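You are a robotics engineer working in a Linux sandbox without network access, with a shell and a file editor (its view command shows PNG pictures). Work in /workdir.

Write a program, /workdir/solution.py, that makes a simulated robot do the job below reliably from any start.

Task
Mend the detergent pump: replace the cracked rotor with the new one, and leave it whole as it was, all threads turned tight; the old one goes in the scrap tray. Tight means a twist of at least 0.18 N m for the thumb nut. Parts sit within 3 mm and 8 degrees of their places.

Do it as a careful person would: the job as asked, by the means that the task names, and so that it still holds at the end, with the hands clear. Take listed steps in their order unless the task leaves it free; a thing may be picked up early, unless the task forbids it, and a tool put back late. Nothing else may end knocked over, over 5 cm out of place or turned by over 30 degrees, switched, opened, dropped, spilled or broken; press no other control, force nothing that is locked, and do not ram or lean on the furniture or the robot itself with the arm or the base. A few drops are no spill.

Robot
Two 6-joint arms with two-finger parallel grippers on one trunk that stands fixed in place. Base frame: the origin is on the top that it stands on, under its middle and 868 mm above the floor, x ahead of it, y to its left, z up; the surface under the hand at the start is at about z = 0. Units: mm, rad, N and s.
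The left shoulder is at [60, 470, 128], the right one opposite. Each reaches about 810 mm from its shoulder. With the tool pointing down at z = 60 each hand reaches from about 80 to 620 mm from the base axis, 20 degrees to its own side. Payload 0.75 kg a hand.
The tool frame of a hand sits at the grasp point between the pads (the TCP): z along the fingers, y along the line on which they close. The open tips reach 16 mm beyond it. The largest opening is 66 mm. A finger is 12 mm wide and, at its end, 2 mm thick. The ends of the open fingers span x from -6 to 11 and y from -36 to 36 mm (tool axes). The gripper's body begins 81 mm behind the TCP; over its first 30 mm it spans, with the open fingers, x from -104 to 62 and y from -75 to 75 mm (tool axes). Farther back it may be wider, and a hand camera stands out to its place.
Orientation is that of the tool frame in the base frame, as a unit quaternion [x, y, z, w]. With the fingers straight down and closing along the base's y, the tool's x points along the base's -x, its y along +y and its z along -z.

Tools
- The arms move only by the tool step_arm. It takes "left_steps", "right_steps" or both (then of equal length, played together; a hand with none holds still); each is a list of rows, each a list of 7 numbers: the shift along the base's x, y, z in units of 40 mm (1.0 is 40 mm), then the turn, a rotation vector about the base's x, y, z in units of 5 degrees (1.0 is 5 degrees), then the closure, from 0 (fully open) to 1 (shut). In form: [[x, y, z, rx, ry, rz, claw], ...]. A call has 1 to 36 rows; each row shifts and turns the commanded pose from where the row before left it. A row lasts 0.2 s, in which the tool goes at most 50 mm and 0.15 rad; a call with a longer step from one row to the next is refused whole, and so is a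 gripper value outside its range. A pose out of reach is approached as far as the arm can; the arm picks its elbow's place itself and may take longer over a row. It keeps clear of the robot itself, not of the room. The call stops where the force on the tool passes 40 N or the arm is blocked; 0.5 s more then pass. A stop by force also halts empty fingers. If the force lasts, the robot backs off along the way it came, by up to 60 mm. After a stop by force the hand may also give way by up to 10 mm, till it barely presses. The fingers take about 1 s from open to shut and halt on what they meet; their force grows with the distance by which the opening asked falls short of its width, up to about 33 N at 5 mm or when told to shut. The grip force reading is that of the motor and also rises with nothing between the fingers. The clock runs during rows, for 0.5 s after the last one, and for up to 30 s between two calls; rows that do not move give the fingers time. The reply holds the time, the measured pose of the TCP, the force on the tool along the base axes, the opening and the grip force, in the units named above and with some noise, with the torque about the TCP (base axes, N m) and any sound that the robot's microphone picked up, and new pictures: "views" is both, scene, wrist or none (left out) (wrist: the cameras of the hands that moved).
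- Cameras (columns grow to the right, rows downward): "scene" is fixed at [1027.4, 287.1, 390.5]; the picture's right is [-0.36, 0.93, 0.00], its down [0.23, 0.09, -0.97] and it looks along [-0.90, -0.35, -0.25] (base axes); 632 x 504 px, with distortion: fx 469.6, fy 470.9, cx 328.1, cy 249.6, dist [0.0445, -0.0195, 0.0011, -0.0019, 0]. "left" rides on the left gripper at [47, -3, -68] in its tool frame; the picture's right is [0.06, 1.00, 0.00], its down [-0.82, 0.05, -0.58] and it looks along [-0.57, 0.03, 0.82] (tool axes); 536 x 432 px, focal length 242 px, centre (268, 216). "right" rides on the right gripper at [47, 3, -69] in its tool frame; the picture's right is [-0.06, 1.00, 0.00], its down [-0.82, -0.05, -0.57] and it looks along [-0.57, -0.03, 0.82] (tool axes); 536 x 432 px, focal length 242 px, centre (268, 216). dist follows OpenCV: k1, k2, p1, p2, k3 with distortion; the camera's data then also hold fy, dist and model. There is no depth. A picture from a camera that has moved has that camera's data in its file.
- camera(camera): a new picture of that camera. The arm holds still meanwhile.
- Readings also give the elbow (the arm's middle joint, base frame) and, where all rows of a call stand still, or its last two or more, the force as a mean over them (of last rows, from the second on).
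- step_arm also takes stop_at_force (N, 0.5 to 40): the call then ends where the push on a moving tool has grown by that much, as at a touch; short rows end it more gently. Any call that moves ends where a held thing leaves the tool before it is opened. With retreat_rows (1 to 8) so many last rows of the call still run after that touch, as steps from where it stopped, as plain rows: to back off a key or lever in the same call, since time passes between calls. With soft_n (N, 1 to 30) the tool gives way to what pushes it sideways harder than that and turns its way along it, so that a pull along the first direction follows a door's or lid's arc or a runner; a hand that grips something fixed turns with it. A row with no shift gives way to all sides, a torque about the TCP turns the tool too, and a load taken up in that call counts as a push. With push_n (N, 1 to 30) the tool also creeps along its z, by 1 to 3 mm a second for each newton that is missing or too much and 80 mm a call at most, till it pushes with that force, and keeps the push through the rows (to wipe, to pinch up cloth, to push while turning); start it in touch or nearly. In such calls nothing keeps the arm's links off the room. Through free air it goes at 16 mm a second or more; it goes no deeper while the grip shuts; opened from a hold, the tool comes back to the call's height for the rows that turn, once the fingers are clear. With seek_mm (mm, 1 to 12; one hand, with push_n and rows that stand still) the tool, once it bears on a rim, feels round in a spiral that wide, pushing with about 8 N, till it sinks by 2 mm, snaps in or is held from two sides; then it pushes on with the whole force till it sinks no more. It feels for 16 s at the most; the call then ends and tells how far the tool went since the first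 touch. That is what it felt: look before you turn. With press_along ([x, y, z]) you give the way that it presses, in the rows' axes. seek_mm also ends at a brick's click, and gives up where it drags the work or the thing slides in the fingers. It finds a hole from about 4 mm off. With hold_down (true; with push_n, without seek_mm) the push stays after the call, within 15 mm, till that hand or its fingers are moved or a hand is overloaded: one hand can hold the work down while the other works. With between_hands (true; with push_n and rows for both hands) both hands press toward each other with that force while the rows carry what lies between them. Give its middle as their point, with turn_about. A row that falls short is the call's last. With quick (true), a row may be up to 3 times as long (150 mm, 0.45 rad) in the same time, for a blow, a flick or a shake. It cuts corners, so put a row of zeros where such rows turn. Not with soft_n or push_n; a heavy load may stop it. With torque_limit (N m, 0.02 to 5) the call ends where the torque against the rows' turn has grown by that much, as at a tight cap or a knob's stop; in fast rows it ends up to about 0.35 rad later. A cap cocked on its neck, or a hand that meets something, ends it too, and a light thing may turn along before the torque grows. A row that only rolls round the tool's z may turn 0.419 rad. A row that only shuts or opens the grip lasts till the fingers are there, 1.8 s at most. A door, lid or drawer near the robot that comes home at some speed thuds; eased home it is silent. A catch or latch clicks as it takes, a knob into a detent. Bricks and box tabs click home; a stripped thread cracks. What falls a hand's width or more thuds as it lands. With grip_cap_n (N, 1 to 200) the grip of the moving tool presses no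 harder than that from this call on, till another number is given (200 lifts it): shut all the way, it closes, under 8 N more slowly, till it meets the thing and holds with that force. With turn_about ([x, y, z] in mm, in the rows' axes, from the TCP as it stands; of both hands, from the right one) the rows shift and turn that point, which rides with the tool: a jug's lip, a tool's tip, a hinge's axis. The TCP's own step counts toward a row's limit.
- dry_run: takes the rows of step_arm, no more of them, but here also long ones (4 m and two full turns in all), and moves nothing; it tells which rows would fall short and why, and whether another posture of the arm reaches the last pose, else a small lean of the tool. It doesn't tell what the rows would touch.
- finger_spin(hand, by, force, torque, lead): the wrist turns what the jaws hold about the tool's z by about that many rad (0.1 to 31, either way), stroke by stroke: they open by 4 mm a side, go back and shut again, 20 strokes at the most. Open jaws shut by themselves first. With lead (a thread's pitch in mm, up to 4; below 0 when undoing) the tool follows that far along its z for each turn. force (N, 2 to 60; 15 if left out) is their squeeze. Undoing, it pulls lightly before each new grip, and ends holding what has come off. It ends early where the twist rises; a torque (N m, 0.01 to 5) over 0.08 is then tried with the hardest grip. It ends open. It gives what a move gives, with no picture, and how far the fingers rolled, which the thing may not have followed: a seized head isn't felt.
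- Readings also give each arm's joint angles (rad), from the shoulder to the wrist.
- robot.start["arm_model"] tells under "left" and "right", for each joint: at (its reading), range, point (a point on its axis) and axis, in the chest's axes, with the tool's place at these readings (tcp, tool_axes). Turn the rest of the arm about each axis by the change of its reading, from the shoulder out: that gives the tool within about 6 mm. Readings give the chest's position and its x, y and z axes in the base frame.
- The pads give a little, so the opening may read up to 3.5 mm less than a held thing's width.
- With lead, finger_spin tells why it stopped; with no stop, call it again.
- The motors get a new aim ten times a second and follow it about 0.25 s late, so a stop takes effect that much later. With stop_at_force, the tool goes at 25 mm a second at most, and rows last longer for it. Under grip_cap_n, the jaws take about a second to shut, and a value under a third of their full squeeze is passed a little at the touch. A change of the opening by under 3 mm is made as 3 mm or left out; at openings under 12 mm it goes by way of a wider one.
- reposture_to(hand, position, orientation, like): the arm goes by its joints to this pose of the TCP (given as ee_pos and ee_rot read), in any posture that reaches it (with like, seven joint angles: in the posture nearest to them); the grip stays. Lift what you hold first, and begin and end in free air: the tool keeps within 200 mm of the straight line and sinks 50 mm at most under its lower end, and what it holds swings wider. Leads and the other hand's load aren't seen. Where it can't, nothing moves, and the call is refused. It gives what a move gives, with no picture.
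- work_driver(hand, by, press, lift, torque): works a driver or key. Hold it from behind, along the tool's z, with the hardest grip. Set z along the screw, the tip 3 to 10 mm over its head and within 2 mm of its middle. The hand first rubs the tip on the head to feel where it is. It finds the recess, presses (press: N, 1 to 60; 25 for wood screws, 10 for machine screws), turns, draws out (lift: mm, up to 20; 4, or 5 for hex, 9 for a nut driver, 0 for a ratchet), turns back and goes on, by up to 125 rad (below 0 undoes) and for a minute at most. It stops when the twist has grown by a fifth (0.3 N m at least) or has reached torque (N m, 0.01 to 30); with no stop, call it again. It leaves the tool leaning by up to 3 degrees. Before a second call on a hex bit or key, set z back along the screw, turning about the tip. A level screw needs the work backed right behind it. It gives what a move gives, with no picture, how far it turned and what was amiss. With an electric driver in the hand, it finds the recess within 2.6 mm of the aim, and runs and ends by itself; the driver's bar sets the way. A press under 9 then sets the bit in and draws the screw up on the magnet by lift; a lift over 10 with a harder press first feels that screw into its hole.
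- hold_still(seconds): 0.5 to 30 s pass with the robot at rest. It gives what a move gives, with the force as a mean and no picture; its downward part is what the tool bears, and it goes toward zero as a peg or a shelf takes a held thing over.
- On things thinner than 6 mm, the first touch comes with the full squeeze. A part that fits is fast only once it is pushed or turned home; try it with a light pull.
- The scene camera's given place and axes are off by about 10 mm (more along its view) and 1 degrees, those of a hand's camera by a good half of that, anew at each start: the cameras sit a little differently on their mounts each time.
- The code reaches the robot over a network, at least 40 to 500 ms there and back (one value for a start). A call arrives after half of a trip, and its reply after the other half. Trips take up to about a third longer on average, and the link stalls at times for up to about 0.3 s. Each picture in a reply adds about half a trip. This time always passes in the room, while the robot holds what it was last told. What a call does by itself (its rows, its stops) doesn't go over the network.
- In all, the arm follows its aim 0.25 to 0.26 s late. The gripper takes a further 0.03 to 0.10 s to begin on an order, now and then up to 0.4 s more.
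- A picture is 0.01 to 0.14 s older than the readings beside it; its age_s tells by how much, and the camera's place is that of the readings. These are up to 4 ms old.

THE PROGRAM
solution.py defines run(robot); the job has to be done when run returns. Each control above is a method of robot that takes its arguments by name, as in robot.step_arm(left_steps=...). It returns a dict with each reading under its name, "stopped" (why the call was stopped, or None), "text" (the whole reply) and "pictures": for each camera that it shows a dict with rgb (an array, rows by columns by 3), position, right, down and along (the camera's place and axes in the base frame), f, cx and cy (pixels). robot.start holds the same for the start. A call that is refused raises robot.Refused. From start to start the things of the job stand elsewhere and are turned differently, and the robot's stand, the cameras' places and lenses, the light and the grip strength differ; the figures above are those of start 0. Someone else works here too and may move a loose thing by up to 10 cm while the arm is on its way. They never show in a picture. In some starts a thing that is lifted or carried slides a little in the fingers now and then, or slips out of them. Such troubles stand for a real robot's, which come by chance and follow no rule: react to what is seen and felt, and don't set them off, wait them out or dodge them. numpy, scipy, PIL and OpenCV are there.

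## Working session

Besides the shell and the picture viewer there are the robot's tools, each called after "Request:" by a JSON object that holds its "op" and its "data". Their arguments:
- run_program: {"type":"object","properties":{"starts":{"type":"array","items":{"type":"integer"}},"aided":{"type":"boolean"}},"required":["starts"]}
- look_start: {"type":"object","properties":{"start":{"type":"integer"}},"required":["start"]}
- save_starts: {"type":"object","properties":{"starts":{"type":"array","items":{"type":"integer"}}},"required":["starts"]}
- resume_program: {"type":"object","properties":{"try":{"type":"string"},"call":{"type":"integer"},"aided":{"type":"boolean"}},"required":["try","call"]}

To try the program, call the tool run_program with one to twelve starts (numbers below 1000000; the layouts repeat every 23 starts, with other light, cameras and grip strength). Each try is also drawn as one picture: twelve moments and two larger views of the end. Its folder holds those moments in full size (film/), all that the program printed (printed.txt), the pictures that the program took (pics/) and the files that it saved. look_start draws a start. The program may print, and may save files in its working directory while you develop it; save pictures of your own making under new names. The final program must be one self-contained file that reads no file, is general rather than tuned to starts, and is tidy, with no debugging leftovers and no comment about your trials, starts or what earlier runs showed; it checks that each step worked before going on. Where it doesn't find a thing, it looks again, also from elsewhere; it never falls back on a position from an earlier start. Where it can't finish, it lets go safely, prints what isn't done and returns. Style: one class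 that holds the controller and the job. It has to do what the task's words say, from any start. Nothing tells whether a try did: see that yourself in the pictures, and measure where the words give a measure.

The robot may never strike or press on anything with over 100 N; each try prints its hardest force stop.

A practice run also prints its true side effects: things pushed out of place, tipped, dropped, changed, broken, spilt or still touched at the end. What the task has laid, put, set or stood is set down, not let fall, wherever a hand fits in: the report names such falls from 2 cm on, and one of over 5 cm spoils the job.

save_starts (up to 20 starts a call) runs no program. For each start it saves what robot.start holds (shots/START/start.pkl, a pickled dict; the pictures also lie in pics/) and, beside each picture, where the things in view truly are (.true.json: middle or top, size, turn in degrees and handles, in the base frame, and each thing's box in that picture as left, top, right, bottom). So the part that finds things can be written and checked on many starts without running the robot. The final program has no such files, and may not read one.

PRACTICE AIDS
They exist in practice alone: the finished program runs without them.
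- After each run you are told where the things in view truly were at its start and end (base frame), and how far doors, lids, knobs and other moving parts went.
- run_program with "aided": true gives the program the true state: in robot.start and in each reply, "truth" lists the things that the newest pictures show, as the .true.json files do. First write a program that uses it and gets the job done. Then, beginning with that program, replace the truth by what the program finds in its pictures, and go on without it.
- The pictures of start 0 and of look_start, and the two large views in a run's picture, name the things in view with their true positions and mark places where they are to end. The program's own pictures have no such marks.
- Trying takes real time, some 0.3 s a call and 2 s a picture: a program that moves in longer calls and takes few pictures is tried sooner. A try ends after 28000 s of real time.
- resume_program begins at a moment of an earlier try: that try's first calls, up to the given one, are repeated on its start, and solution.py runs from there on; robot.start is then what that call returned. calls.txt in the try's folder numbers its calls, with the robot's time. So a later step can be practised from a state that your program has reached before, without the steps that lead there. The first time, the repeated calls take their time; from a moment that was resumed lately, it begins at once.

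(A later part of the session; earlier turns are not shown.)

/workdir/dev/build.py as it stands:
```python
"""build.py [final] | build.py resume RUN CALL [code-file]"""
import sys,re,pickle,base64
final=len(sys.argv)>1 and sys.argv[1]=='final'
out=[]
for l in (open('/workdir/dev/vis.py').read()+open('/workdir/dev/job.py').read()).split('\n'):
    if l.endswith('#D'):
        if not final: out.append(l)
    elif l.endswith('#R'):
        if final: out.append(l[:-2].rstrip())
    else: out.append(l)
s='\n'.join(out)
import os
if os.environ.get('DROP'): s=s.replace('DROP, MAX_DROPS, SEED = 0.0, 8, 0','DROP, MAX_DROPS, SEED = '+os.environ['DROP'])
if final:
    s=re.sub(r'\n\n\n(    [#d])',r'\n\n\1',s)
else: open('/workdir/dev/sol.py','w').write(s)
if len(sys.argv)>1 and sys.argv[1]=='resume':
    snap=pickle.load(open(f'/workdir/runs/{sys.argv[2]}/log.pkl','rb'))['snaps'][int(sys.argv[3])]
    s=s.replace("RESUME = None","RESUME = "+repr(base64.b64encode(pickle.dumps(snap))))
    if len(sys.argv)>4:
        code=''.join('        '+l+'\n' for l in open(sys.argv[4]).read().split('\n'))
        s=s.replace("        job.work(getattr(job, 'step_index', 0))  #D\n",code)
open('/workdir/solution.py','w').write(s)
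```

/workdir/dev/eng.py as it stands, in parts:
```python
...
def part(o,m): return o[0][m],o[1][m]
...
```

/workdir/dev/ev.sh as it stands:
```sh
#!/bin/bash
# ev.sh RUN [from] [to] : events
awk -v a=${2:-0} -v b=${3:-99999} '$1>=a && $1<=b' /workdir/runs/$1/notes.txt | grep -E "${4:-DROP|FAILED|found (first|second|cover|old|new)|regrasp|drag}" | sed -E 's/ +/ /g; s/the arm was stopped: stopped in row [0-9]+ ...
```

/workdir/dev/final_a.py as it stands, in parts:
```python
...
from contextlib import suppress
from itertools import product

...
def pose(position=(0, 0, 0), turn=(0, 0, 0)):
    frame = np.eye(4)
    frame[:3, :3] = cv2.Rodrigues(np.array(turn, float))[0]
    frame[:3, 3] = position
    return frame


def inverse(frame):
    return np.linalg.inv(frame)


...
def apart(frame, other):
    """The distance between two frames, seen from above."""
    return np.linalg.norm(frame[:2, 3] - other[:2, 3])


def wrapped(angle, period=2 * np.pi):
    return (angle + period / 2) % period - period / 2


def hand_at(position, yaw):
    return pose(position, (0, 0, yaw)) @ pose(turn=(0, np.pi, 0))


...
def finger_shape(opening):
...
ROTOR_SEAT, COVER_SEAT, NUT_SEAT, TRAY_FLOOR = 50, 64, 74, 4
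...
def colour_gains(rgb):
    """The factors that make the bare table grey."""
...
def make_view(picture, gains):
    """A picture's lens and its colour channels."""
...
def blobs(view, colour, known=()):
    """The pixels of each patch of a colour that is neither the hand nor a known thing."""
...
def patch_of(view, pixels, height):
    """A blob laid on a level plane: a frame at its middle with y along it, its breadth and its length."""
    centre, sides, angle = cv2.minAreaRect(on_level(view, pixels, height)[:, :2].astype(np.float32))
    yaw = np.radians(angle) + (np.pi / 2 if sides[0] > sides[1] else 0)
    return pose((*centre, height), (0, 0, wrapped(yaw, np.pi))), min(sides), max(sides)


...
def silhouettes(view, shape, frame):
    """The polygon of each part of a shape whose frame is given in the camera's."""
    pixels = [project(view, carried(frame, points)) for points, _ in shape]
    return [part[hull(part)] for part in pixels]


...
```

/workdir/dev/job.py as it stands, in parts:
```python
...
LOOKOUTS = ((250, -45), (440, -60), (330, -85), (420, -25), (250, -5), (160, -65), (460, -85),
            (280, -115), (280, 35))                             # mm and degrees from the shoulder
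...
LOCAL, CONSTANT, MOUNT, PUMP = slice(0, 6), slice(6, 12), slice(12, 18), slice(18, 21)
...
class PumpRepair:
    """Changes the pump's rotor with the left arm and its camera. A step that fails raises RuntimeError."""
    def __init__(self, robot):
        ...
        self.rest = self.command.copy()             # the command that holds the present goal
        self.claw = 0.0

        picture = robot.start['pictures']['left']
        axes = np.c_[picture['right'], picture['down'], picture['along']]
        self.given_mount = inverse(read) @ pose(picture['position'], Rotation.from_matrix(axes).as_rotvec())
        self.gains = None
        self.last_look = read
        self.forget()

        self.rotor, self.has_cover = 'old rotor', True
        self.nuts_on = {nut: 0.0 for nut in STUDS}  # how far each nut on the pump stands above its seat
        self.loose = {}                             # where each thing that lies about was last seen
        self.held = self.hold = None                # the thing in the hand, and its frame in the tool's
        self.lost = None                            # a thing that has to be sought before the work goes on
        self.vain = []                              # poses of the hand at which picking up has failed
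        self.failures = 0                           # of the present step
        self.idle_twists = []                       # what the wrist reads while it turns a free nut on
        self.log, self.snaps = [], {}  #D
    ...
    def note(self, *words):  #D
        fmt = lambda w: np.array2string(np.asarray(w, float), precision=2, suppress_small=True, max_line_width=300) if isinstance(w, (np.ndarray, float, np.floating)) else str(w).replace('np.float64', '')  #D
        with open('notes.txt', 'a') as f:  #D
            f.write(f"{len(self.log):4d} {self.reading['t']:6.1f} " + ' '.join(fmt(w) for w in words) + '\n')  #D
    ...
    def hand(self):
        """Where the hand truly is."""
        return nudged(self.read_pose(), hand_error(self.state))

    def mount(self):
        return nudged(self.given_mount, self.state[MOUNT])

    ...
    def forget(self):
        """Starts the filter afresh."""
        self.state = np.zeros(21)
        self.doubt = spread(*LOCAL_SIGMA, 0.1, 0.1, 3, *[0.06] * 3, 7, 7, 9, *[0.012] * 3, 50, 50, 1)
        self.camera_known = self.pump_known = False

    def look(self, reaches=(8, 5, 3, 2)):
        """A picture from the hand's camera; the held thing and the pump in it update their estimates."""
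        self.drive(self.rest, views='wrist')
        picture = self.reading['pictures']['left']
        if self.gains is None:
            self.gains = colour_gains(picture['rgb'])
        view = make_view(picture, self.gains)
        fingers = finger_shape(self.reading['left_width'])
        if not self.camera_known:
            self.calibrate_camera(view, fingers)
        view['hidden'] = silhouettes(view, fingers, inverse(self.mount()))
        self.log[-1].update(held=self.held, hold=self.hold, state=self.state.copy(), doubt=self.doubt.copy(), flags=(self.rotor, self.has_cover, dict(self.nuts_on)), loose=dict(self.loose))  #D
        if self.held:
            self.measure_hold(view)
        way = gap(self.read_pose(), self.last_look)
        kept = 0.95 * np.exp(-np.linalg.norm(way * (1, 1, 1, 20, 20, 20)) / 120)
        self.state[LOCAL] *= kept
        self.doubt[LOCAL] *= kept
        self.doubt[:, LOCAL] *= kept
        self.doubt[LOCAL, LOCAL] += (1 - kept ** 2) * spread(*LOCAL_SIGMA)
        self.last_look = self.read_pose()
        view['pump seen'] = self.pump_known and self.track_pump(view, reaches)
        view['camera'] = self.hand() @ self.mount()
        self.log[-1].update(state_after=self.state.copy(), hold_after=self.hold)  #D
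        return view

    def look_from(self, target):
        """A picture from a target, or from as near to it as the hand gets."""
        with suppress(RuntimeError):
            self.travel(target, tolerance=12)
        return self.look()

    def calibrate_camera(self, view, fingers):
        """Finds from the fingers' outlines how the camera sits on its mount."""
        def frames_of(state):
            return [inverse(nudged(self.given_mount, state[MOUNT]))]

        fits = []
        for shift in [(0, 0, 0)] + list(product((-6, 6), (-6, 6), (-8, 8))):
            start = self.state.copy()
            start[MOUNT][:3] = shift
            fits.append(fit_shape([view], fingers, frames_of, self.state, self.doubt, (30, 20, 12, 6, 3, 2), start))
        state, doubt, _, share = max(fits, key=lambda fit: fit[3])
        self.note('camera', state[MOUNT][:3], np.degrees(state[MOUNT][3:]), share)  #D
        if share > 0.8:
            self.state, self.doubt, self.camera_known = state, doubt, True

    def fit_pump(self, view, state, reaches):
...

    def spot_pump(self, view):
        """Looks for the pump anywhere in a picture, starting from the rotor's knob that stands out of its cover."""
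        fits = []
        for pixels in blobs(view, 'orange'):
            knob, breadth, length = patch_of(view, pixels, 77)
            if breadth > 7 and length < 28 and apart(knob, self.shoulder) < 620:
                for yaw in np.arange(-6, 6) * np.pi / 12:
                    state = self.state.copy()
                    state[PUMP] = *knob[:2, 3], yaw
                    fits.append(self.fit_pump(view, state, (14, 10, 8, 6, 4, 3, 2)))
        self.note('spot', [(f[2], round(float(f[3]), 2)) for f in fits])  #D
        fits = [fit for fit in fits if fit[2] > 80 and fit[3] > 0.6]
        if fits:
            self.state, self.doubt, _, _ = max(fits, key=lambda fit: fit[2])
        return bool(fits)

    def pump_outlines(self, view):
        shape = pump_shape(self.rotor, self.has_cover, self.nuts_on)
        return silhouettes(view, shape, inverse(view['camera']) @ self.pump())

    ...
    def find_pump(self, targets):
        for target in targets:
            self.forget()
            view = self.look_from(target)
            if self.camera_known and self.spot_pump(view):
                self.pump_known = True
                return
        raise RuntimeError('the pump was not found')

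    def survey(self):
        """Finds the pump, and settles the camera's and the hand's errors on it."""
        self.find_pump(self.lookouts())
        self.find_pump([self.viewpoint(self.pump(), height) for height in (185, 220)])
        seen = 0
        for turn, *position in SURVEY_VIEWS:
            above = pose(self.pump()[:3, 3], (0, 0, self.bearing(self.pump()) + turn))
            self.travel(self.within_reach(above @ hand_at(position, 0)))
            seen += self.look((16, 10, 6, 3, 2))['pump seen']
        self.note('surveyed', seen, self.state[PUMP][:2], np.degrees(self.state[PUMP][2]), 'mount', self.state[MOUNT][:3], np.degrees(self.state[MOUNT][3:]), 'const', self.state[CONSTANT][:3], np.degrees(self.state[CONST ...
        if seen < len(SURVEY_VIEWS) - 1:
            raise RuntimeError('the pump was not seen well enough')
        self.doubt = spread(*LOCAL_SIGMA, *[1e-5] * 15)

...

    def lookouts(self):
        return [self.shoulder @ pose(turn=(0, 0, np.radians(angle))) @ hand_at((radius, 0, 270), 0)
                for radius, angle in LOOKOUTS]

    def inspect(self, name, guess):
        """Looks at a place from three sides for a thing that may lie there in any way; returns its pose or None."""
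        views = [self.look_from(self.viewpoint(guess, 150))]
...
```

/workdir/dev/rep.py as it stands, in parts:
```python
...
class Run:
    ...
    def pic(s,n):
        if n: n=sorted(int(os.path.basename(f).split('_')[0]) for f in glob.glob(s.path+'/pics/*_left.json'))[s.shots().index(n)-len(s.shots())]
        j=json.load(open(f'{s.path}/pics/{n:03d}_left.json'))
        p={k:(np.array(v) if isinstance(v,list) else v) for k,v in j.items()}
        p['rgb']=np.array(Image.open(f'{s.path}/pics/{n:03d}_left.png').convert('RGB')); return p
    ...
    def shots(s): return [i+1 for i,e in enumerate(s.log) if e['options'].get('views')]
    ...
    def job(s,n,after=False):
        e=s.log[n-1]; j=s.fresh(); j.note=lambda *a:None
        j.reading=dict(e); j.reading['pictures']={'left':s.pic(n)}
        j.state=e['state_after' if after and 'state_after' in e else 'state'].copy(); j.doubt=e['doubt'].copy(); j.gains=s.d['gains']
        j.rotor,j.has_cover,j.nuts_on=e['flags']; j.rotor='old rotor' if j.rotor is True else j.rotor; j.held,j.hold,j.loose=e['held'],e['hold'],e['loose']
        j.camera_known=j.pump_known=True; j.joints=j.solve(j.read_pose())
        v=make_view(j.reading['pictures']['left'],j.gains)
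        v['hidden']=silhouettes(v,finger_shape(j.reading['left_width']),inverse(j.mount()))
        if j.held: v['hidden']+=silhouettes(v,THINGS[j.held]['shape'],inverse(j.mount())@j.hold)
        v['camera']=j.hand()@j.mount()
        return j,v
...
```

View /workdir/dev/m.png

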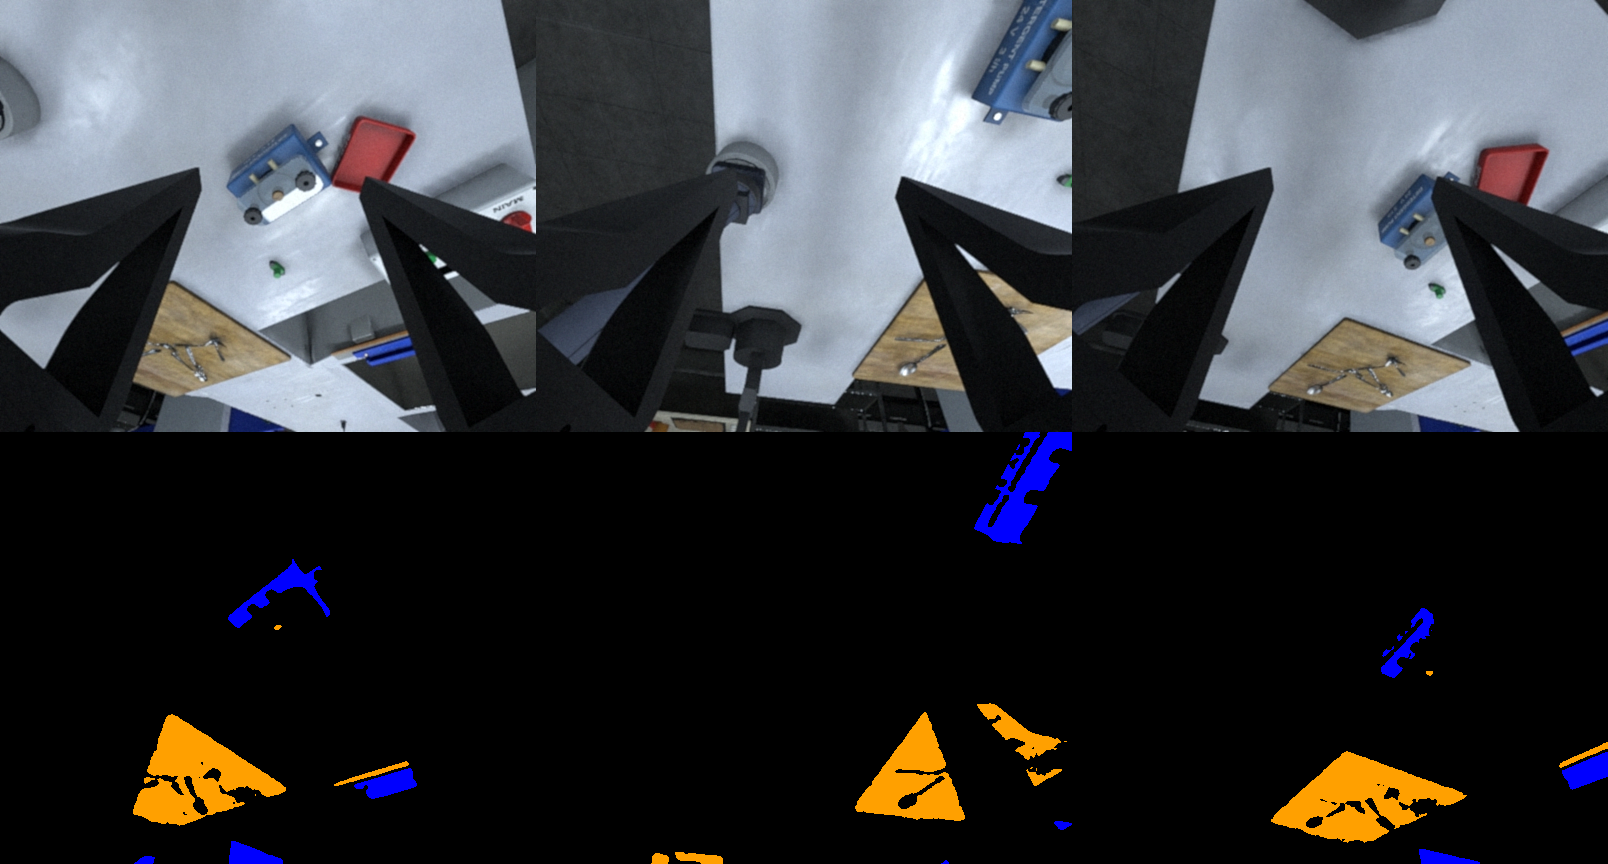

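```bash
cd /workdir/dev && python3 - <<'EOF'
import re
s=open('job.py').read()
old=s[s.index("    def spot_pump(self, view):"):s.index("    def pump_outlines(self, view):")]
new='''    def pump_guesses(self, view):
        """Places and turns of the pump that a picture suggests: by the rotor's orange knob, or by two black nuts."""
        def round_patches(colour, height, width):
            patches = [patch_of(view, pixels, height) for pixels in blobs(view, colour)]
            return [patch[:2, 3] for patch, breadth, length in patches
                    if breadth > 0.3 * width and length < 2 * width and apart(patch, self.shoulder) < 660]

        for first, second in combinations(round_patches('black', NUT_SEAT + 12, 25), 2):
            if abs(np.linalg.norm(second - first) - 84) < 12:
                yield *(first + second) / 2, wrapped(np.arctan2(*(second - first)[::-1]) + np.pi / 2, np.pi)
        for knob, yaw in product(round_patches('orange', 77, 14), np.arange(-6, 6) * np.pi / 12):
            yield *knob, yaw

    def spot_pump(self, view):
        """Looks for the pump anywhere in a picture; tells whether it is there."""
        fits = [self.fit_pump(view, np.r_[self.state[:PUMP.start], guess], (14, 10, 8, 6, 4, 3, 2))
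                for guess in self.pump_guesses(view)]
        self.note('spot', [(f[2], round(float(f[3]), 2)) for f in fits])  #D
        fits = [fit for fit in fits if fit[2] > 80 and fit[3] > 0.6]
        if fits:
            self.state, self.doubt, _, _ = max(fits, key=lambda fit: fit[2])
        return bool(fits)

'''
s=s.replace(old,new)
s=s.replace('''        self.camera_known = self.pump_known = False

''','''        self.calibration = None                     # the filter as it stands when only the fingers have been seen
        self.pump_known = False

''')
s=s.replace("        if not self.camera_known:\n            self.calibrate_camera","        if not self.calibration:\n            self.calibrate_camera")
s=s.replace("            self.state, self.doubt, self.camera_known = state, doubt, True\n","            self.calibration = state, doubt\n            self.state, self.doubt = state.copy(), doubt.copy()\n")
s=s.replace('''        for target in targets:
            self.forget()
            view = self.look_from(target)
            if self.camera_known and self.spot_pump(view):
''','''        for target in targets:
            if self.calibration:
                self.state, self.doubt = (part.copy() for part in self.calibration)
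            self.pump_known = False
            view = self.look_from(target)
            if self.calibration and self.spot_pump(view):
''')
s=s.replace('''        self.find_pump(self.lookouts())
''','''        self.forget()
        self.find_pump(self.lookouts())
''')
s=s.replace('''    def lookouts(self):
        return [self.shoulder @ pose(turn=(0, 0, np.radians(angle))) @ hand_at((radius, 0, 270), 0)
                for radius, angle in LOOKOUTS]
''','''    def lookouts(self):
        """Poses of the hand from which the camera sees all of the table, a little different after each failure."""
        turn, height = 9 * np.sin(2.4 * self.failures), 270 - 25 * (self.failures % 3)
        return [self.shoulder @ pose(turn=(0, 0, np.radians(angle + turn))) @ hand_at((radius, 0, height), 0)
                for radius, angle in LOOKOUTS]
''')
open('job.py','w').write(s)
v=open('vis.py').read()
v=v.replace("from itertools import product","from itertools import combinations, product")
open('vis.py','w').write(v)
r=open('rep.py').read()
r=r.replace("j.camera_known=j.pump_known=True","j.calibration=j.pump_known=True")
open('rep.py','w').write(r)
EOF
grep -n "camera_known" job.py; cd /workdir && python3 dev/build.py && cp dev/final_a.py solution.py
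cd dev && cat > v23.py <<'EOF'
import sys; from rep import *
from multiprocessing import Pool
def one(path):
    try:
        run=Run(path); n=run.shots()[0]
        if 'snaps' in run.d and min(run.d['snaps'])>0: return None
        if run.log[n-1]['t']>8: return None
        j=PumpRepair(run); j.note=lambda *a:None
        j.reading=dict(run.log[n-1]); pic=run.pic(n)
    except Exception as e: return None
    j.gains=colour_gains(pic['rgb']); v=make_view(pic,j.gains); f=finger_shape(j.reading['left_width'])
    j.calibrate_camera(v,f)
    if not j.calibration: return os.path.basename(path),'no camera'
    v['hidden']=silhouettes(v,f,inverse(j.mount())); v['camera']=j.hand()@j.mount()
    g=list(j.pump_guesses(v)); k=len(g)%12
    fits=[j.fit_pump(v,np.r_[j.state[:18],x],(14,10,8,6,4,3,2)) for x in g]
    best=lambda fs: max([(f[2],round(float(f[3]),2),f[0][18:].round(1).tolist()) for f in fs],default=None)
    return os.path.basename(path),k,len(g)-k,best(fits[:k]),best(fits[k:])
with Pool(4) as p:
    for r in p.map(one,sorted(glob.glob('/workdir/runs/*'))):
        if r: print(*r)
EOF
time python3 v23.py
```

```text
012_start2 1 12 (109, 0.5, [297.1, 314.0, -0.1]) (114, 0.53, [296.5, 314.1, -0.1])
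012_start4 1 12 (165, 0.81, [266.1, 219.3, -0.0]) (165, 0.81, [266.0, 219.3, -0.0])
012_start6 1 12 (223, 0.94, [176.4, 215.0, 0.1]) (223, 0.94, [176.5, 214.9, 0.1])
012_start9 1 12 (181, 0.87, [260.9, 221.5, 0.0]) (181, 0.87, [260.7, 221.5, 0.0])
013_start13 1 12 (138, 0.65, [254.9, 274.2, -0.0]) (157, 0.74, [269.7, 273.7, -0.0])
013_start2 1 12 (110, 0.52, [311.5, 313.2, -0.0]) (114, 0.54, [314.0, 313.3, -0.0])
013_start4 1 12 (160, 0.79, [266.3, 219.1, -0.0]) (161, 0.79, [266.3, 219.1, -0.0])
013_start6 1 12 (223, 0.94, [176.4, 215.0, 0.1]) (223, 0.94, [176.5, 214.9, 0.1])
013_start7 0 12 None (207, 0.98, [170.1, 272.5, 0.0])
013_start9 1 12 (190, 0.91, [261.7, 221.5, 0.0]) (190, 0.91, [261.7, 221.5, 0.0])
014_start10 1 12 (133, 0.73, [312.9, 211.6, 0.0]) (133, 0.73, [312.9, 211.6, 0.0])
014_start11 1 12 (105, 0.61, [319.5, 219.9, -0.0]) (105, 0.61, [319.6, 220.0, -0.0])
014_start13 1 12 (141, 0.66, [255.2, 274.1, -0.0]) (159, 0.74, [269.9, 273.6, -0.0])
014_start19 1 12 (158, 0.79, [272.3, 223.7, 0.0]) (159, 0.79, [272.3, 223.8, 0.0])
014_start2 1 12 (110, 0.52, [315.3, 313.3, -0.0]) (110, 0.51, [307.2, 314.2, -0.1])
014_start22 1 12 (191, 0.95, [223.8, 222.6, 0.1]) (191, 0.95, [223.9, 222.6, 0.1])
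014_start4 1 12 (165, 0.81, [266.1, 219.3, -0.0]) (165, 0.81, [266.2, 219.4, -0.0])
014_start5 2 0 (121, 0.72, [316.4, 221.0, 0.0]) None
014_start7 0 12 None (207, 0.98, [170.0, 272.3, 0.0])
014_start9 1 12 (188, 0.9, [261.6, 221.6, 0.0]) (188, 0.9, [261.6, 221.6, 0.0])
015_start0 1 12 (176, 0.86, [217.8, 219.6, -0.0]) (176, 0.86, [217.9, 219.6, -0.0])
015_start1 1 12 (157, 0.79, [271.0, 219.9, 0.0]) (157, 0.79, [271.1, 220.0, 0.0])
015_start10 1 12 (132, 0.73, [312.4, 211.7, 0.0]) (132, 0.73, [312.5, 211.8, 0.0])
015_start12 1 12 (149, 0.71, [259.6, 226.3, -0.1]) (158, 0.76, [270.7, 224.2, -0.1])
015_start3 1 12 (130, 0.74, [324.0, 229.8, 0.1]) (130, 0.74, [324.0, 229.8, 0.1])
015_start8 1 12 (180, 0.81, [274.7, 276.5, -0.0]) (180, 0.81, [274.8, 276.5, -0.0])
017_start14 1 12 (151, 0.76, [258.8, 219.9, -0.0]) (153, 0.77, [266.9, 220.1, -0.0])
017_start15 1 12 (167, 0.83, [268.0, 219.7, -0.0]) (167, 0.83, [268.1, 219.8, 0.0])
017_start16 1 12 (168, 0.86, [266.2, 219.8, -0.1]) (169, 0.86, [266.3, 219.9, -0.1])
017_start17 2 12 (203, 0.94, [218.8, 218.8, -0.0]) (203, 0.94, [218.9, 218.8, -0.0])
017_start18 1 12 (170, 0.87, [265.0, 218.0, -0.0]) (170, 0.87, [265.1, 218.1, -0.0])
017_start20 1 24 (164, 0.81, [274.8, 223.9, 0.0]) (164, 0.81, [274.9, 223.9, 0.0])
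017_start21 1 12 (152, 0.8, [266.2, 215.5, 0.0]) (155, 0.81, [266.3, 215.5, 0.0])
017_start22 1 12 (191, 0.95, [223.8, 222.6, 0.1]) (192, 0.95, [223.7, 222.6, 0.1])
019_start16 1 12 (170, 0.87, [266.0, 220.2, -0.1]) (170, 0.87, [266.1, 220.3, -0.1])
019_start17 1 12 (198, 0.93, [218.7, 218.7, -0.0]) (199, 0.93, [218.7, 218.7, -0.0])
019_start2 1 12 (117, 0.55, [316.1, 313.0, -0.0]) (117, 0.55, [316.5, 312.9, -0.0])
019_start4 1 12 (164, 0.81, [266.4, 218.8, -0.0]) (165, 0.82, [266.5, 218.9, -0.0])
019_start5 2 0 (121, 0.72, [316.4, 221.0, 0.0]) None
019_start6 1 12 (221, 0.94, [176.4, 214.9, 0.1]) (221, 0.94, [176.4, 214.9, 0.1])
019_start7 0 12 None (207, 0.98, [170.1, 272.5, 0.0])
019_start9 1 12 (181, 0.87, [260.9, 221.5, 0.0]) (181, 0.87, [260.7, 221.5, 0.0])
020_start11 1 12 (110, 0.64, [320.0, 219.5, -0.0]) (110, 0.64, [320.0, 219.5, -0.0])
020_start13 1 12 (137, 0.64, [255.2, 274.1, -0.0]) (138, 0.65, [255.2, 274.1, -0.0])
020_start19 1 12 (158, 0.79, [272.3, 223.7, 0.0]) (159, 0.79, [272.3, 223.8, 0.0])
020_start4 1 12 (165, 0.82, [266.4, 218.8, -0.0]) (166, 0.82, [266.5, 218.9, -0.0])
020_start5 2 0 (126, 0.75, [316.1, 221.4, 0.0]) None
020_start9 1 12 (188, 0.9, [261.5, 221.6, 0.0]) (188, 0.9, [261.6, 221.6, 0.0])
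023_start104 2 12 (149, 0.73, [257.7, 225.5, -0.1]) (150, 0.74, [257.6, 225.4, -0.1])
027_start30 0 12 None (205, 0.95, [170.9, 272.2, -0.0])
027_start32 2 12 (191, 0.89, [260.9, 222.1, 0.0]) (191, 0.89, [261.0, 222.0, 0.0])
027_start34 1 12 (124, 0.73, [320.4, 219.8, -0.0]) (125, 0.74, [320.5, 219.9, -0.0])
027_start36 1 12 (164, 0.75, [256.9, 274.4, -0.0]) (174, 0.8, [269.6, 274.4, -0.0])
027_start38 1 12 (161, 0.83, [267.9, 220.2, -0.0]) (161, 0.83, [267.9, 220.2, -0.0])
027_start40 2 12 (179, 0.91, [218.3, 218.8, -0.0]) (179, 0.91, [218.3, 218.8, -0.0])
027_start42 1 12 (150, 0.77, [272.8, 224.4, 0.0]) (150, 0.77, [272.8, 224.4, 0.0])
027_start44 1 12 (177, 0.9, [261.9, 214.9, 0.0]) (177, 0.9, [262.0, 214.9, 0.0])
real	0m33.880s
user	1m2.355s
sys	0m1.044s
```

```bash
cd /workdir && W=210 dev/ev.sh 027_start34 575 640 "." | cut -c1-230
```

```text
575 move [-80.9 -77.8 150. -0. -0. -61.3] miss [0.0 0.4 4.8] [-0.8 -0.3 -0.1] lag [ 5.8 -15.1 24.5 -5.9 -39.0 36.2] F [-0.8, 0.7, 0.8]
576 pump 173 0.7 err [-1.1 -1.0 2.4] [-2.0 0.3 3.5] hand [-80.7 -77.6 153.7 -0.6 -0.2 -61.1]
576 inspect new rotor [237.5 154.2 14. ] 12 [([232.0, 153.0, 9.0], -5.0, 90)]
577 move [ -36.1 5.8 132.1 -0. 0. -124.5 ] miss [0. 1.1 2.3] [ 0.5 0.0 -0.4] lag [ 7.1 -6.1 23.1 -7.4 -37.2 39.5] F [0.7, -2.1, -0.6]
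578 pump 219 0.9 err [-0.5 -0.8 2.2] [-2.1 0.2 3.6] hand [ -35.8 7.4 134.1 0.4 0.0 -124.2]
579 move [-177.1 -70.8 132.1 0. -0. 1.5] miss [-2.0 1.4 0.5] [-0.9 -0.1 0.6] lag [ 6.5 -5.8 27.4 -3.9 -46.2 42.3] F [-1.0, 2.4, -0.7]
580 pump 121 0.7 err [-2.5 -1.4 0.8] [-2.1 0.5 3.5] hand [-180.5 -68.9 131.4 -0.2 -0.1 1.5]
580 candidate new rotor [236.4 155.1 7.3] low -1.4 tilt 88.4 yaw 85.8 98 0.8
580 candidate new rotor [236.0 154.7 10.2] low -4.8 tilt 99.1 yaw -88.7 67 0.5
580 candidate new rotor [235.8 153.9 9.6] low -9.5 tilt 100.9 yaw 63.6 55 0.6
580 candidate new rotor [236.8 151.4 3.2 ] low -11.7 tilt 169.1 yaw -93.4 57 0.5
580 found new rotor [236.4 155.1 8.8] tilt 88.4 yaw 85.8 rel [-88.5 -80.9 8.4] [([232.0, 153.0, 9.0], -5.0, 90)]
581 move [ 85.4 -70.7 220. -0. -0. -42.8] miss [ 3.7 -1.4 -5.1] [ 0.3 0.3 -0.4] lag [ 4.3 3.1 18.4 -5.1 -37.2 33.5] F [-3.5, 1.5, -2.1]
582 pump 38 0.9 err [0.6 1.7 2.0] [-1.8 0.1 3.3] hand [ 92.3 -70.0 216.3 0.7 0.2 -42.9]
582 bare 99.1 0.9
582 spot for new rotor [ 90. -75. 0. -0. 0. 0.]
583 move [-83.4 -90.9 150. -0. -0. -62.5] miss [-2.4 -0.7 -0.8] [-0.0 0.6 0.4] lag [ 5.9 -5.8 27.4 -4.4 -40.6 40.0] F [1.9, -2.0, 0.3]
584 pump 134 0.7 err [-1.2 -0.8 2.5] [-2. 0.3 3.5] hand [-86.3 -93.5 149.3 -0.1 0.3 -62.2]
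584 remeasure new rotor [-88.7 -80.6 8.2 -57.0 4.8 -94.9] 44 0.8
584 pick new rotor [-88.7 -80.6 8.2 -57.0 4.8 -94.9] merit -3.6 room 13.3 hold up [-0.9 0. -0.3] hand lean 0.3
586 fingers 31 -> 31.5 0.
587 move [-110.1 -37.4 121. -19.6 -25.5 84.2] miss [-5.2 1.1 4.4] [-0.2 -0.1 -0.5] lag [ 5.2 -7.3 27.7 -10.7 -42.6 36.0] F [1.4, -1.3, 0.2]
588 move [-110.1 -37.4 53.1 -19.6 -25.5 84.2] miss [-6.7 3.5 1.4] [-0.1 0.8 -1.5] lag [ -3.8 1.6 25.4 -13.4 -51.4 36.6] F [0.2, -1.4, 1.3]
589 move [-110.1 -37.4 53.1 -19.6 -25.5 84.2] miss [-3.3 3.2 0.7] [ 0.4 0.5 -0.7] lag [ -4.8 10.6 16.4 -22.4 -44.4 45.6] F [0.2, 1.2, 0.7]
590 move [-110.1 -37.4 53.1 -19.6 -25.5 84.2] miss [-2.4 1.3 -0.1] [ 0.1 0.4 -0.5] lag [ -4.8 19.6 11.7 -31.4 -45.6 54.6] F [-0.6, 1.5, 0.0]
591 move [-110.1 -37.4 53.1 -19.6 -25.5 84.2] miss [-1.3 1.6 -0.7] [ 0.4 0.3 -0.1] lag [ -4.8 24.1 9.0 -40.4 -44.0 63.6] F [-0.5, 3.2, -1.0]
592 pump 67 0.4 err [-1.3 -0.4 1.0] [-2.0 0.3 3.5] hand [-112.3 -35.1 50.3 -19.3 -24.9 83.7]
592 remeasure new rotor [-85.2 -81.1 7.1 57.0 -5.5 -95.5] 60 0.8
593 move [-97.5 -43.6 33.8 -21.7 -25.6 84.8] miss [-6.2 1.7 -1.5] [ 0.5 1.4 -0.8 ] lag [ -4.8 25.8 7.8 -49.4 -46.1 72.6] F [-0.2, -0.1, 0.5]
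594 move [-97.5 -43.6 33.8 -21.7 -25.6 84.8] miss [-3.8 2.0 -3.1] [ 0.9 1.1 -0.7] lag [ -7.0 30.8 5.8 -58.4 -41.2 81.6] F [0.5, 1.8, 0.1]
595 move [-97.5 -43.6 33.8 -21.7 -25.6 84.8] miss [-3.7 3.4 -3.3] [ 1.0 1.3 -0.0] lag [ -6.4 30.4 5.4 -67.4 -37.4 90.6] F [0.0, 0.1, -1.1]
596 move [-97.5 -43.6 33.8 -21.7 -25.6 84.8] miss [-3.5 1.4 -2.1] [ 0.7 1.1 -0.4] lag [ -6.3 30.4 5.4 -76.4 -37.8 99.6] F [-0.5, 0.1, -1.6]
597 move [-97.5 -43.6 33.8 -21.7 -25.6 84.8] miss [-2.3 2.4 -2.3] [ 0.7 0.7 -0.2] lag [ -6.3 30.4 6.5 -85.4 -37.8 108.6] F [2.0, -2.1, 0.1]
598 move [-97.5 -43.6 33.8 -21.7 -25.6 84.8] miss [-3.1 1.9 -2.3] [ 0.7 0.8 -0.5] lag [ -6.3 30.4 5.5 -94.4 -37.8 117.6] F [0.2, 0.8, -0.9]
599 pump 64 0.3 err [-2.0 -0.2 0. ] [-2.1 0.3 3.5] hand [-107.4 -40.4 26.6 -21.1 -23.3 83.0]
599 remeasure new rotor [-86.6 -81.3 7.6 57.0 -5.5 -95.5] 71 0.8
600 !! ['stopped in row 6 (left hand): the force on the tool passed its limit at 42 N (the readings are from after the stop)
600 FAILED fit_rotor stopped in row 6 (left hand): the force on the tool passed its limit at 42 N (the readings are from after the stop)
601 move [-102.2 -45.8 128.6 -21.9 -23.9 83.6] miss [11.9 -1.2 0.4] [ 0.0 -2.6 1.2] lag [ -4.8 25.8 7.8 -49.4 -46.1 72.6] F [0.3, -0.3, -1.4]
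602 move [-102.2 -45.8 128.6 -21.9 -23.9 83.6] miss [10.1 -1.2 2.7] [-0.0 -2.4 1.2] lag [ -4.8 16.8 9.1 -40.4 -37.1 63.6] F [1.6, -1.9, -0.4]
603 move [-102.2 -45.8 128.6 -21.9 -23.9 83.6] miss [7.1 0.4 3.4] [ 0.2 -2.2 1.0] lag [ -3.1 9.9 12.8 -31.4 -34.1 54.6] F [0.8, -2.0, 0.2]
603 STEP fit_rotor
604 move [ 85.4 -70.7 220. -0. -0. -42.8] miss [16.5 2.0 -5.3] [-0.6 1.0 1.1] lag [ -6.1 8.5 14.3 -22.4 -37.4 45.6] F [-3.3, 2.9, -1.1]
605 move [ 85.4 -70.7 220. -0. -0. -42.8] miss [14.3 -1.9 -7.1] [-0.2 0.4 1.2] lag [ 2.8 -0.4 23.3 -31.4 -46.4 52.8] F [4.0, -4.7, 2.1]
606 move [ 85.4 -70.7 220. -0. -0. -42.8] miss [12.1 -3.7 -5.4] [-0.2 -0.0 0.8] lag [ 11.8 -9.4 32.3 -35.8 -53.8 51.1] F [3.5, -3.8, 2.2]
607 move [ 85.4 -70.7 220. -0. -0. -42.8] miss [ 9.0 -5.6 -3.7] [-0.4 -0.4 0.4] lag [ 19.3 -18.4 41.3 -37.4 -57.8 49.4] F [4.9, -4.5, 1.4]
608 pump 27 0.7 err [0.7 1.8 1.9] [-1.7 0.1 3.4 ] hand [ 94.6 -73.6 215.7 -0.1 -0.5 -42.5]
608 bare 99.1 0.9
608 spot for new rotor [ 90. -75. 0. -0. 0. -0.]
609 move [-81.4 -91.3 150. -0. -0. -62.3] miss [1.9 0.3 1.7] [-0.8 0.0 -0.4] lag [ 21.9 -27.4 50.3 -37.5 -56.6 47.7] F [0.6, -2.2, 0.7]
610 pump 140 0.7 err [-1.5 -1.0 2.5 ] [-2.0 0.3 3.5] hand [-79.1 -90.4 151.9 -0.5 -0.2 -62.7]
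610 remeasure new rotor [-82.6 -83.0 7.2 57.1 -4.1 -94.1] 44 0.9
610 pick new rotor [-82.6 -83.0 7.2 57.1 -4.1 -94.1] merit -5.9 room 13.1 hold up [ 0.9 0. -0.2] hand lean -0.3
611 move [-106.4 -46.3 121.1 -18.6 -26.3 -93.2] miss [-4.7 1.5 4.6 ] [-0.3 1.9 -3.4 ] lag [ 27.5 -23.1 48.3 -42.7 -51.4 56.7] F [0.7, -1.6, -0.9]
612 move [-106.4 -46.3 53.7 -18.6 -26.3 -93.2] miss [-11.9 4.5 2.3 ] [ 0.6 2.6 -4.4] lag [ 36.5 -14.1 48.1 -51.7 -43.7 65.7] F [0.6, -0.3, 0.9]
613 move [-106.4 -46.3 53.7 -18.6 -26.3 -93.2] miss [-12.1 3.0 0.9 ] [ 0.9 2.3 -4.4] lag [ 45.5 -5.1 39.1 -60.7 -34.7 74.7] F [-0.5, 2.4, 0.7]
614 move [-106.4 -46.3 53.7 -18.6 -26.3 -93.2] miss [-10.6 1.4 0.7 ] [ 1.2 1.9 -4.5] lag [ 49.5 3.8 31.8 -69.7 -25.7 83.7] F [0.8, 3.4, -0.2]
615 move [-106.4 -46.3 53.7 -18.6 -26.3 -93.2] miss [-10.1 1.2 -0.5 ] [ 2.0 1.8 -4.0] lag [ 52.9 12.8 29.1 -78.7 -16.7 92.7] F [-0.8, 1.8, -0.5]
616 move [-106.4 -46.3 53.7 -18.6 -26.3 -93.2] miss [-10.5 1.4 -2.7 ] [ 2.2 1.8 -4.2] lag [ 52.6 21.8 31.1 -87.7 -16.1 101.7] F [-1.0, -0.2, 0.8]
617 move [-106.4 -46.3 53.7 -18.6 -26.3 -93.2] miss [-9.4 3.3 -5.1 ] [ 2.7 1.4 -4.0] lag [ 52.6 27.7 31.7 -96.7 -13.3 110.7] F [-1.3, -0.7, 1.3]
617 FAILED fit_rotor the hand did not get to its place
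618 move [-115.9 -42.9 130.6 -18.1 -23.7 -98.7] miss [ 6.2 1.2 -7.0] [ 1.0 -0.8 1.2] lag [ 36.5 -14.1 48.1 -51.7 -43.7 65.7] F [-0.7, -0.1, -1.2]
618 STEP fit_rotor
619 move [ 85.4 -70.7 220. -0. -0. -42.8] miss [12.3 -6.5 -6.7 ] [4.2 0.0 3.3] lag [ 36.5 -23.1 46.1 -42.7 -41.1 56.7] F [-3.7, 2.2, -0.7]
620 move [ 85.4 -70.7 220. -0. -0. -42.8] miss [13.2 -7.6 -9.9 ] [3.8 0.2 3.2] lag [ 27.5 -32.1 55.1 -33.7 -50.1 47.7] F [3.5, -2.9, 0.5]
621 move [ 85.4 -70.7 220. -0. -0. -42.8] miss [14.6 -5.5 -7.8 ] [3.0 0.2 2.7] lag [ 20.1 -41.1 64.1 -24.7 -59.1 38.7] F [3.6, -4.5, 2.1]
622 move [ 85.4 -70.7 220. -0. -0. -42.8] miss [13.9 -5.8 -5.9 ] [2.1 0.0 2.6] lag [ 17.9 -50.1 73.1 -15.7 -68.1 29.7] F [5.0, -4.1, 1.1]
623 move [ 85.4 -70.7 220. -0. -0. -42.8] miss [12.3 -6.4 -4.9 ] [1.2 0.2 2.0] lag [ 17.3 -59.1 82.1 -6.7 -77.1 20.7] F [2.5, -3.5, 1.2]
624 move [ 85.4 -70.7 220. -0. -0. -42.8] miss [10.7 -7.2 -3. ] [0.6 0.1 1.5] lag [ 18.3 -68.1 91.1 2.2 -86.1 11.7] F [2.8, -3.4, 0.9]
625 pump 26 0.7 err [0.7 1.7 1.7] [-1.7 0.0 3.4] hand [ 98.1 -75.5 216.2 0.9 -0.1 -41.7 ]
625 bare 99.6 0.9
625 spot for new rotor [ 90. -75. 0. -0. 0. -0.]
626 move [-77.3 -92.9 150. -0. -0. -61.9] miss [-6.1 7.5 6.2] [-0.8 -0.1 -2.1] lag [ 36.5 -23.1 46.1 -42.7 -41.1 56.7] F [2.4, -2.7, 0.5]
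627 pump 161 0.7 err [-1.1 -0.7 2.4] [-2.0 0.3 3.5] hand [-84.2 -85.2 157.0 -0.7 -0.0 -63.5]
627 remeasure new rotor [-82.4 -83.3 6.9 57.0 -4.3 -94.3 ] 44 0.9
627 pick new rotor [-82.4 -83.3 6.9 57.0 -4.3 -94.3 ] merit -19.9 room 12.5 hold up [-0.9 0. -0.2] hand lean 0.3
628 move [-105.0 -41.2 121.1 -18.5 -26.4 87.1] miss [-7.4 6.6 9.9] [ 1.5 -3.2 -2.8] lag [ 35.6 -14.1 37.1 -46.5 -37.4 65.7] F [0.5, -1.8, 0.9]
629 move [-105.0 -41.2 121.1 -18.5 -26.4 87.1] miss [-5.0 5.3 8.4] [ 0.9 -2.7 -2.2] lag [ 26.6 -5.1 28.1 -37.5 -46.4 66.4] F [-0.6, 0.9, -1.2]
630 move [-105.0 -41.2 121.1 -18.5 -26.4 87.1] miss [-2.9 2.2 8.4] [ 0.8 -2.7 -2.1] lag [ 17.6 3.8 19.1 -28.5 -55.4 65.7] F [-0.7, 1.9, -0.1]
631 move [-105.0 -41.2 51.3 -18.5 -26.4 87.1] miss [-4.7 4.0 7.1] [ 0.1 -0.6 -1.5] lag [ 8.6 12.8 14.3 -19.5 -64.4 65.2] F [-0.9, -0.3, 1.3]
632 move [-105.0 -41.2 51.3 -18.5 -26.4 87.1] miss [-4.8 -0.7 6.5] [-0.1 -0.4 -1.6] lag [ 1.7 21.8 5.3 -28.5 -72.3 74.2] F [-1.2, 1.9, -0.3]
633 move [-105.0 -41.2 51.3 -18.5 -26.4 87.1] miss [-2.1 -1.4 5.2] [-0.2 -0.5 -1.6] lag [ -6.5 30.8 3.0 -37.5 -76.7 83.2] F [-0.2, 1.2, 0.8]
634 move [-105.0 -41.2 51.3 -18.5 -26.4 87.1] miss [0.1 0.4 2.5] [ 0.3 -0.6 -1.0] lag [ -9.0 39.8 1.8 -46.4 -75.0 92.2] F [-2.0, 0.9, -0.1]
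635 pump 68 0.4 err [-2.7 -0.3 1.2] [-2.0 0.3 3.5] hand [-107.7 -40.9 52.3 -19.0 -26.2 86.2]
635 remeasure new rotor [-79.4 -82.9 8.2 57.0 -4.6 -94.6 ] 57 0.7
636 move [-92.6 -47.4 35.9 -18.3 -26.5 86.6] miss [-3.2 1.8 -0.5] [ 0.1 0.4 -0.8] lag [ -9.0 45.8 0.4 -46.3 -76.3 101.2] F [-1.0, 1.2, 0.7]
637 move [-92.6 -47.4 35.9 -18.3 -26.5 86.6] miss [-1.4 1.8 -0.4] [ 0.3 0.2 -0.7] lag [ -9.5 50.9 -4.9 -55.3 -71.3 110.2] F [0.0, 1.7, 0.0]
638 pump 76 0.4 err [-2.7 -0.2 -0.0] [-2.1 0.3 3.6] hand [-95.6 -45.5 33.4 -18.1 -26.4 86.1]
638 remeasure new rotor [-80.2 -83.0 8.0 57.0 -4.6 -94.5] 67 0.7
639 !! ['stopped in row 6 (left hand): the force on the tool passed its limit at 44 N (the readings are from after the stop)
639 FAILED fit_rotor stopped in row 6 (left hand): the force on the tool passed its limit at 44 N (the readings are from after the stop)
640 move [-86.7 -53.0 128.6 -18.2 -26.4 86.2 ] miss [14.2 -2.2 3.3] [ 0.1 -3.1 1.7] lag [ -9.5 54.2 -8.2 -64.3 -68.8 119.2] F [0.9, 0.5, -1.7]
```

```bash
cd /workdir && cat dev/v18.py && cd dev && python3 v18.py 027_start34 590 591 592 593 594 595 596 597 598 599 600 601 602 603 604 605 606 607
```

```text
from rep import *
import sys
R=Run(sys.argv[1])
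for n in map(int,sys.argv[2:]):
    e=R.log[n-1]; q=e['left_joint angles']; f=pose(e['left_ee_pos'],Rotation.from_quat(e['left_ee_rot']).as_rotvec())
    print(n,np.array(q)[JOINTS],f[:3,3].round(),'z',f[:3,2],'x',f[:3,0],'F',e['left_contact_force'],'w',e['left_width'],[x[:70] for x in e['extra']][:1])
590 [ 1.27 -0.14  2.51 -0.85  0.41 -2.96] [212. 187.  50.] z [ 0.42 -0.34 -0.84] x [-0.3  -0.93  0.22] F [-0.6, 1.5, 0.0] w 31.5 []
591 [ 1.27 -0.13  2.51 -0.86  0.42 -2.96] [213. 187.  50.] z [ 0.43 -0.33 -0.84] x [-0.29 -0.93  0.22] F [-0.5, 3.2, -1.0] w 31.5 []
592 [ 1.27 -0.13  2.51 -0.85  0.42 -2.97] [212. 187.  49.] z [ 0.42 -0.33 -0.84] x [-0.29 -0.93  0.22] F [-0.6, 0.0, -0.8] w 31.5 []
593 [ 1.22 -0.06  2.52 -1.07  0.3  -2.76] [220. 180.  30.] z [ 0.41 -0.37 -0.83] x [-0.31 -0.92  0.25] F [-0.2, -0.1, 0.5] w 31.5 []
594 [ 1.22 -0.05  2.52 -1.08  0.3  -2.76] [223. 181.  28.] z [ 0.41 -0.36 -0.83] x [-0.31 -0.92  0.25] F [0.5, 1.8, 0.1] w 31.5 []
595 [ 1.22 -0.05  2.52 -1.07  0.31 -2.76] [223. 182.  28.] z [ 0.42 -0.36 -0.84] x [-0.3  -0.92  0.25] F [0.0, 0.1, -1.1] w 31.5 []
596 [ 1.22 -0.05  2.52 -1.08  0.3  -2.75] [223. 180.  30.] z [ 0.42 -0.36 -0.83] x [-0.3  -0.92  0.25] F [-0.5, 0.1, -1.6] w 31.5 []
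597 [ 1.22 -0.05  2.52 -1.12  0.3  -2.72] [224. 181.  29.] z [ 0.42 -0.36 -0.83] x [-0.3  -0.92  0.25] F [2.0, -2.1, 0.1] w 31.5 []
598 [ 1.22 -0.05  2.52 -1.11  0.3  -2.73] [223. 181.  29.] z [ 0.42 -0.37 -0.83] x [-0.31 -0.92  0.25] F [0.2, 0.8, -0.9] w 31.5 []
599 [ 1.22 -0.05  2.52 -1.01  0.29 -2.83] [218. 182.  27.] z [ 0.4  -0.36 -0.85] x [-0.31 -0.92  0.24] F [1.1, 0.3, -1.4] w 31.5 []
600 [ 1.22 -0.02  2.52 -1.17  0.27 -2.67] [222. 176.  21.] z [ 0.4  -0.37 -0.84] x [-0.31 -0.91  0.26] F [-0.3, -0.9, 0.8] w 31.5 ['stopped in row 6 (left hand): the force on the tool passed its limit a']
601 [ 1.21 -0.28  2.35 -0.55  0.59  2.92] [234. 175. 127.] z [ 0.45 -0.37 -0.81] x [-0.3  -0.92  0.25] F [0.3, -0.3, -1.4] w 31.5 []
602 [ 1.21 -0.29  2.35 -0.53  0.6   2.9 ] [232. 175. 129.] z [ 0.44 -0.37 -0.82] x [-0.3  -0.92  0.25] F [1.6, -1.9, -0.4] w 31.5 []
603 [ 1.22 -0.3   2.35 -0.53  0.61  2.9 ] [229. 177. 130.] z [ 0.44 -0.37 -0.82] x [-0.31 -0.92  0.25] F [0.8, -2.0, 0.2] w 31.5 []
604 [ 0.71  0.48  0.94 -0.01  1.75 -0.07] [426. 156. 212.] z [-0.01  0.03 -1.  ] x [-0.71  0.7   0.03] F [-3.3, 2.9, -1.1] w 31.5 []
605 [ 0.73  0.48  0.94 -0.02  1.74 -0.05] [424. 152. 211.] z [-0.    0.03 -1.  ] x [-0.71  0.7   0.02] F [4.0, -4.7, 2.1] w 31.5 []
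606 [ 0.73  0.47  0.95 -0.03  1.74 -0.05] [422. 150. 212.] z [ 0.01  0.03 -1.  ] x [-0.71  0.7   0.02] F [3.5, -3.8, 2.2] w 31.5 []
607 [ 0.74  0.46  0.96 -0.03  1.73 -0.05] [419. 148. 214.] z [ 0.01  0.03 -1.  ] x [-0.7   0.71  0.01] F [4.9, -4.5, 1.4] w 31.5 []
```

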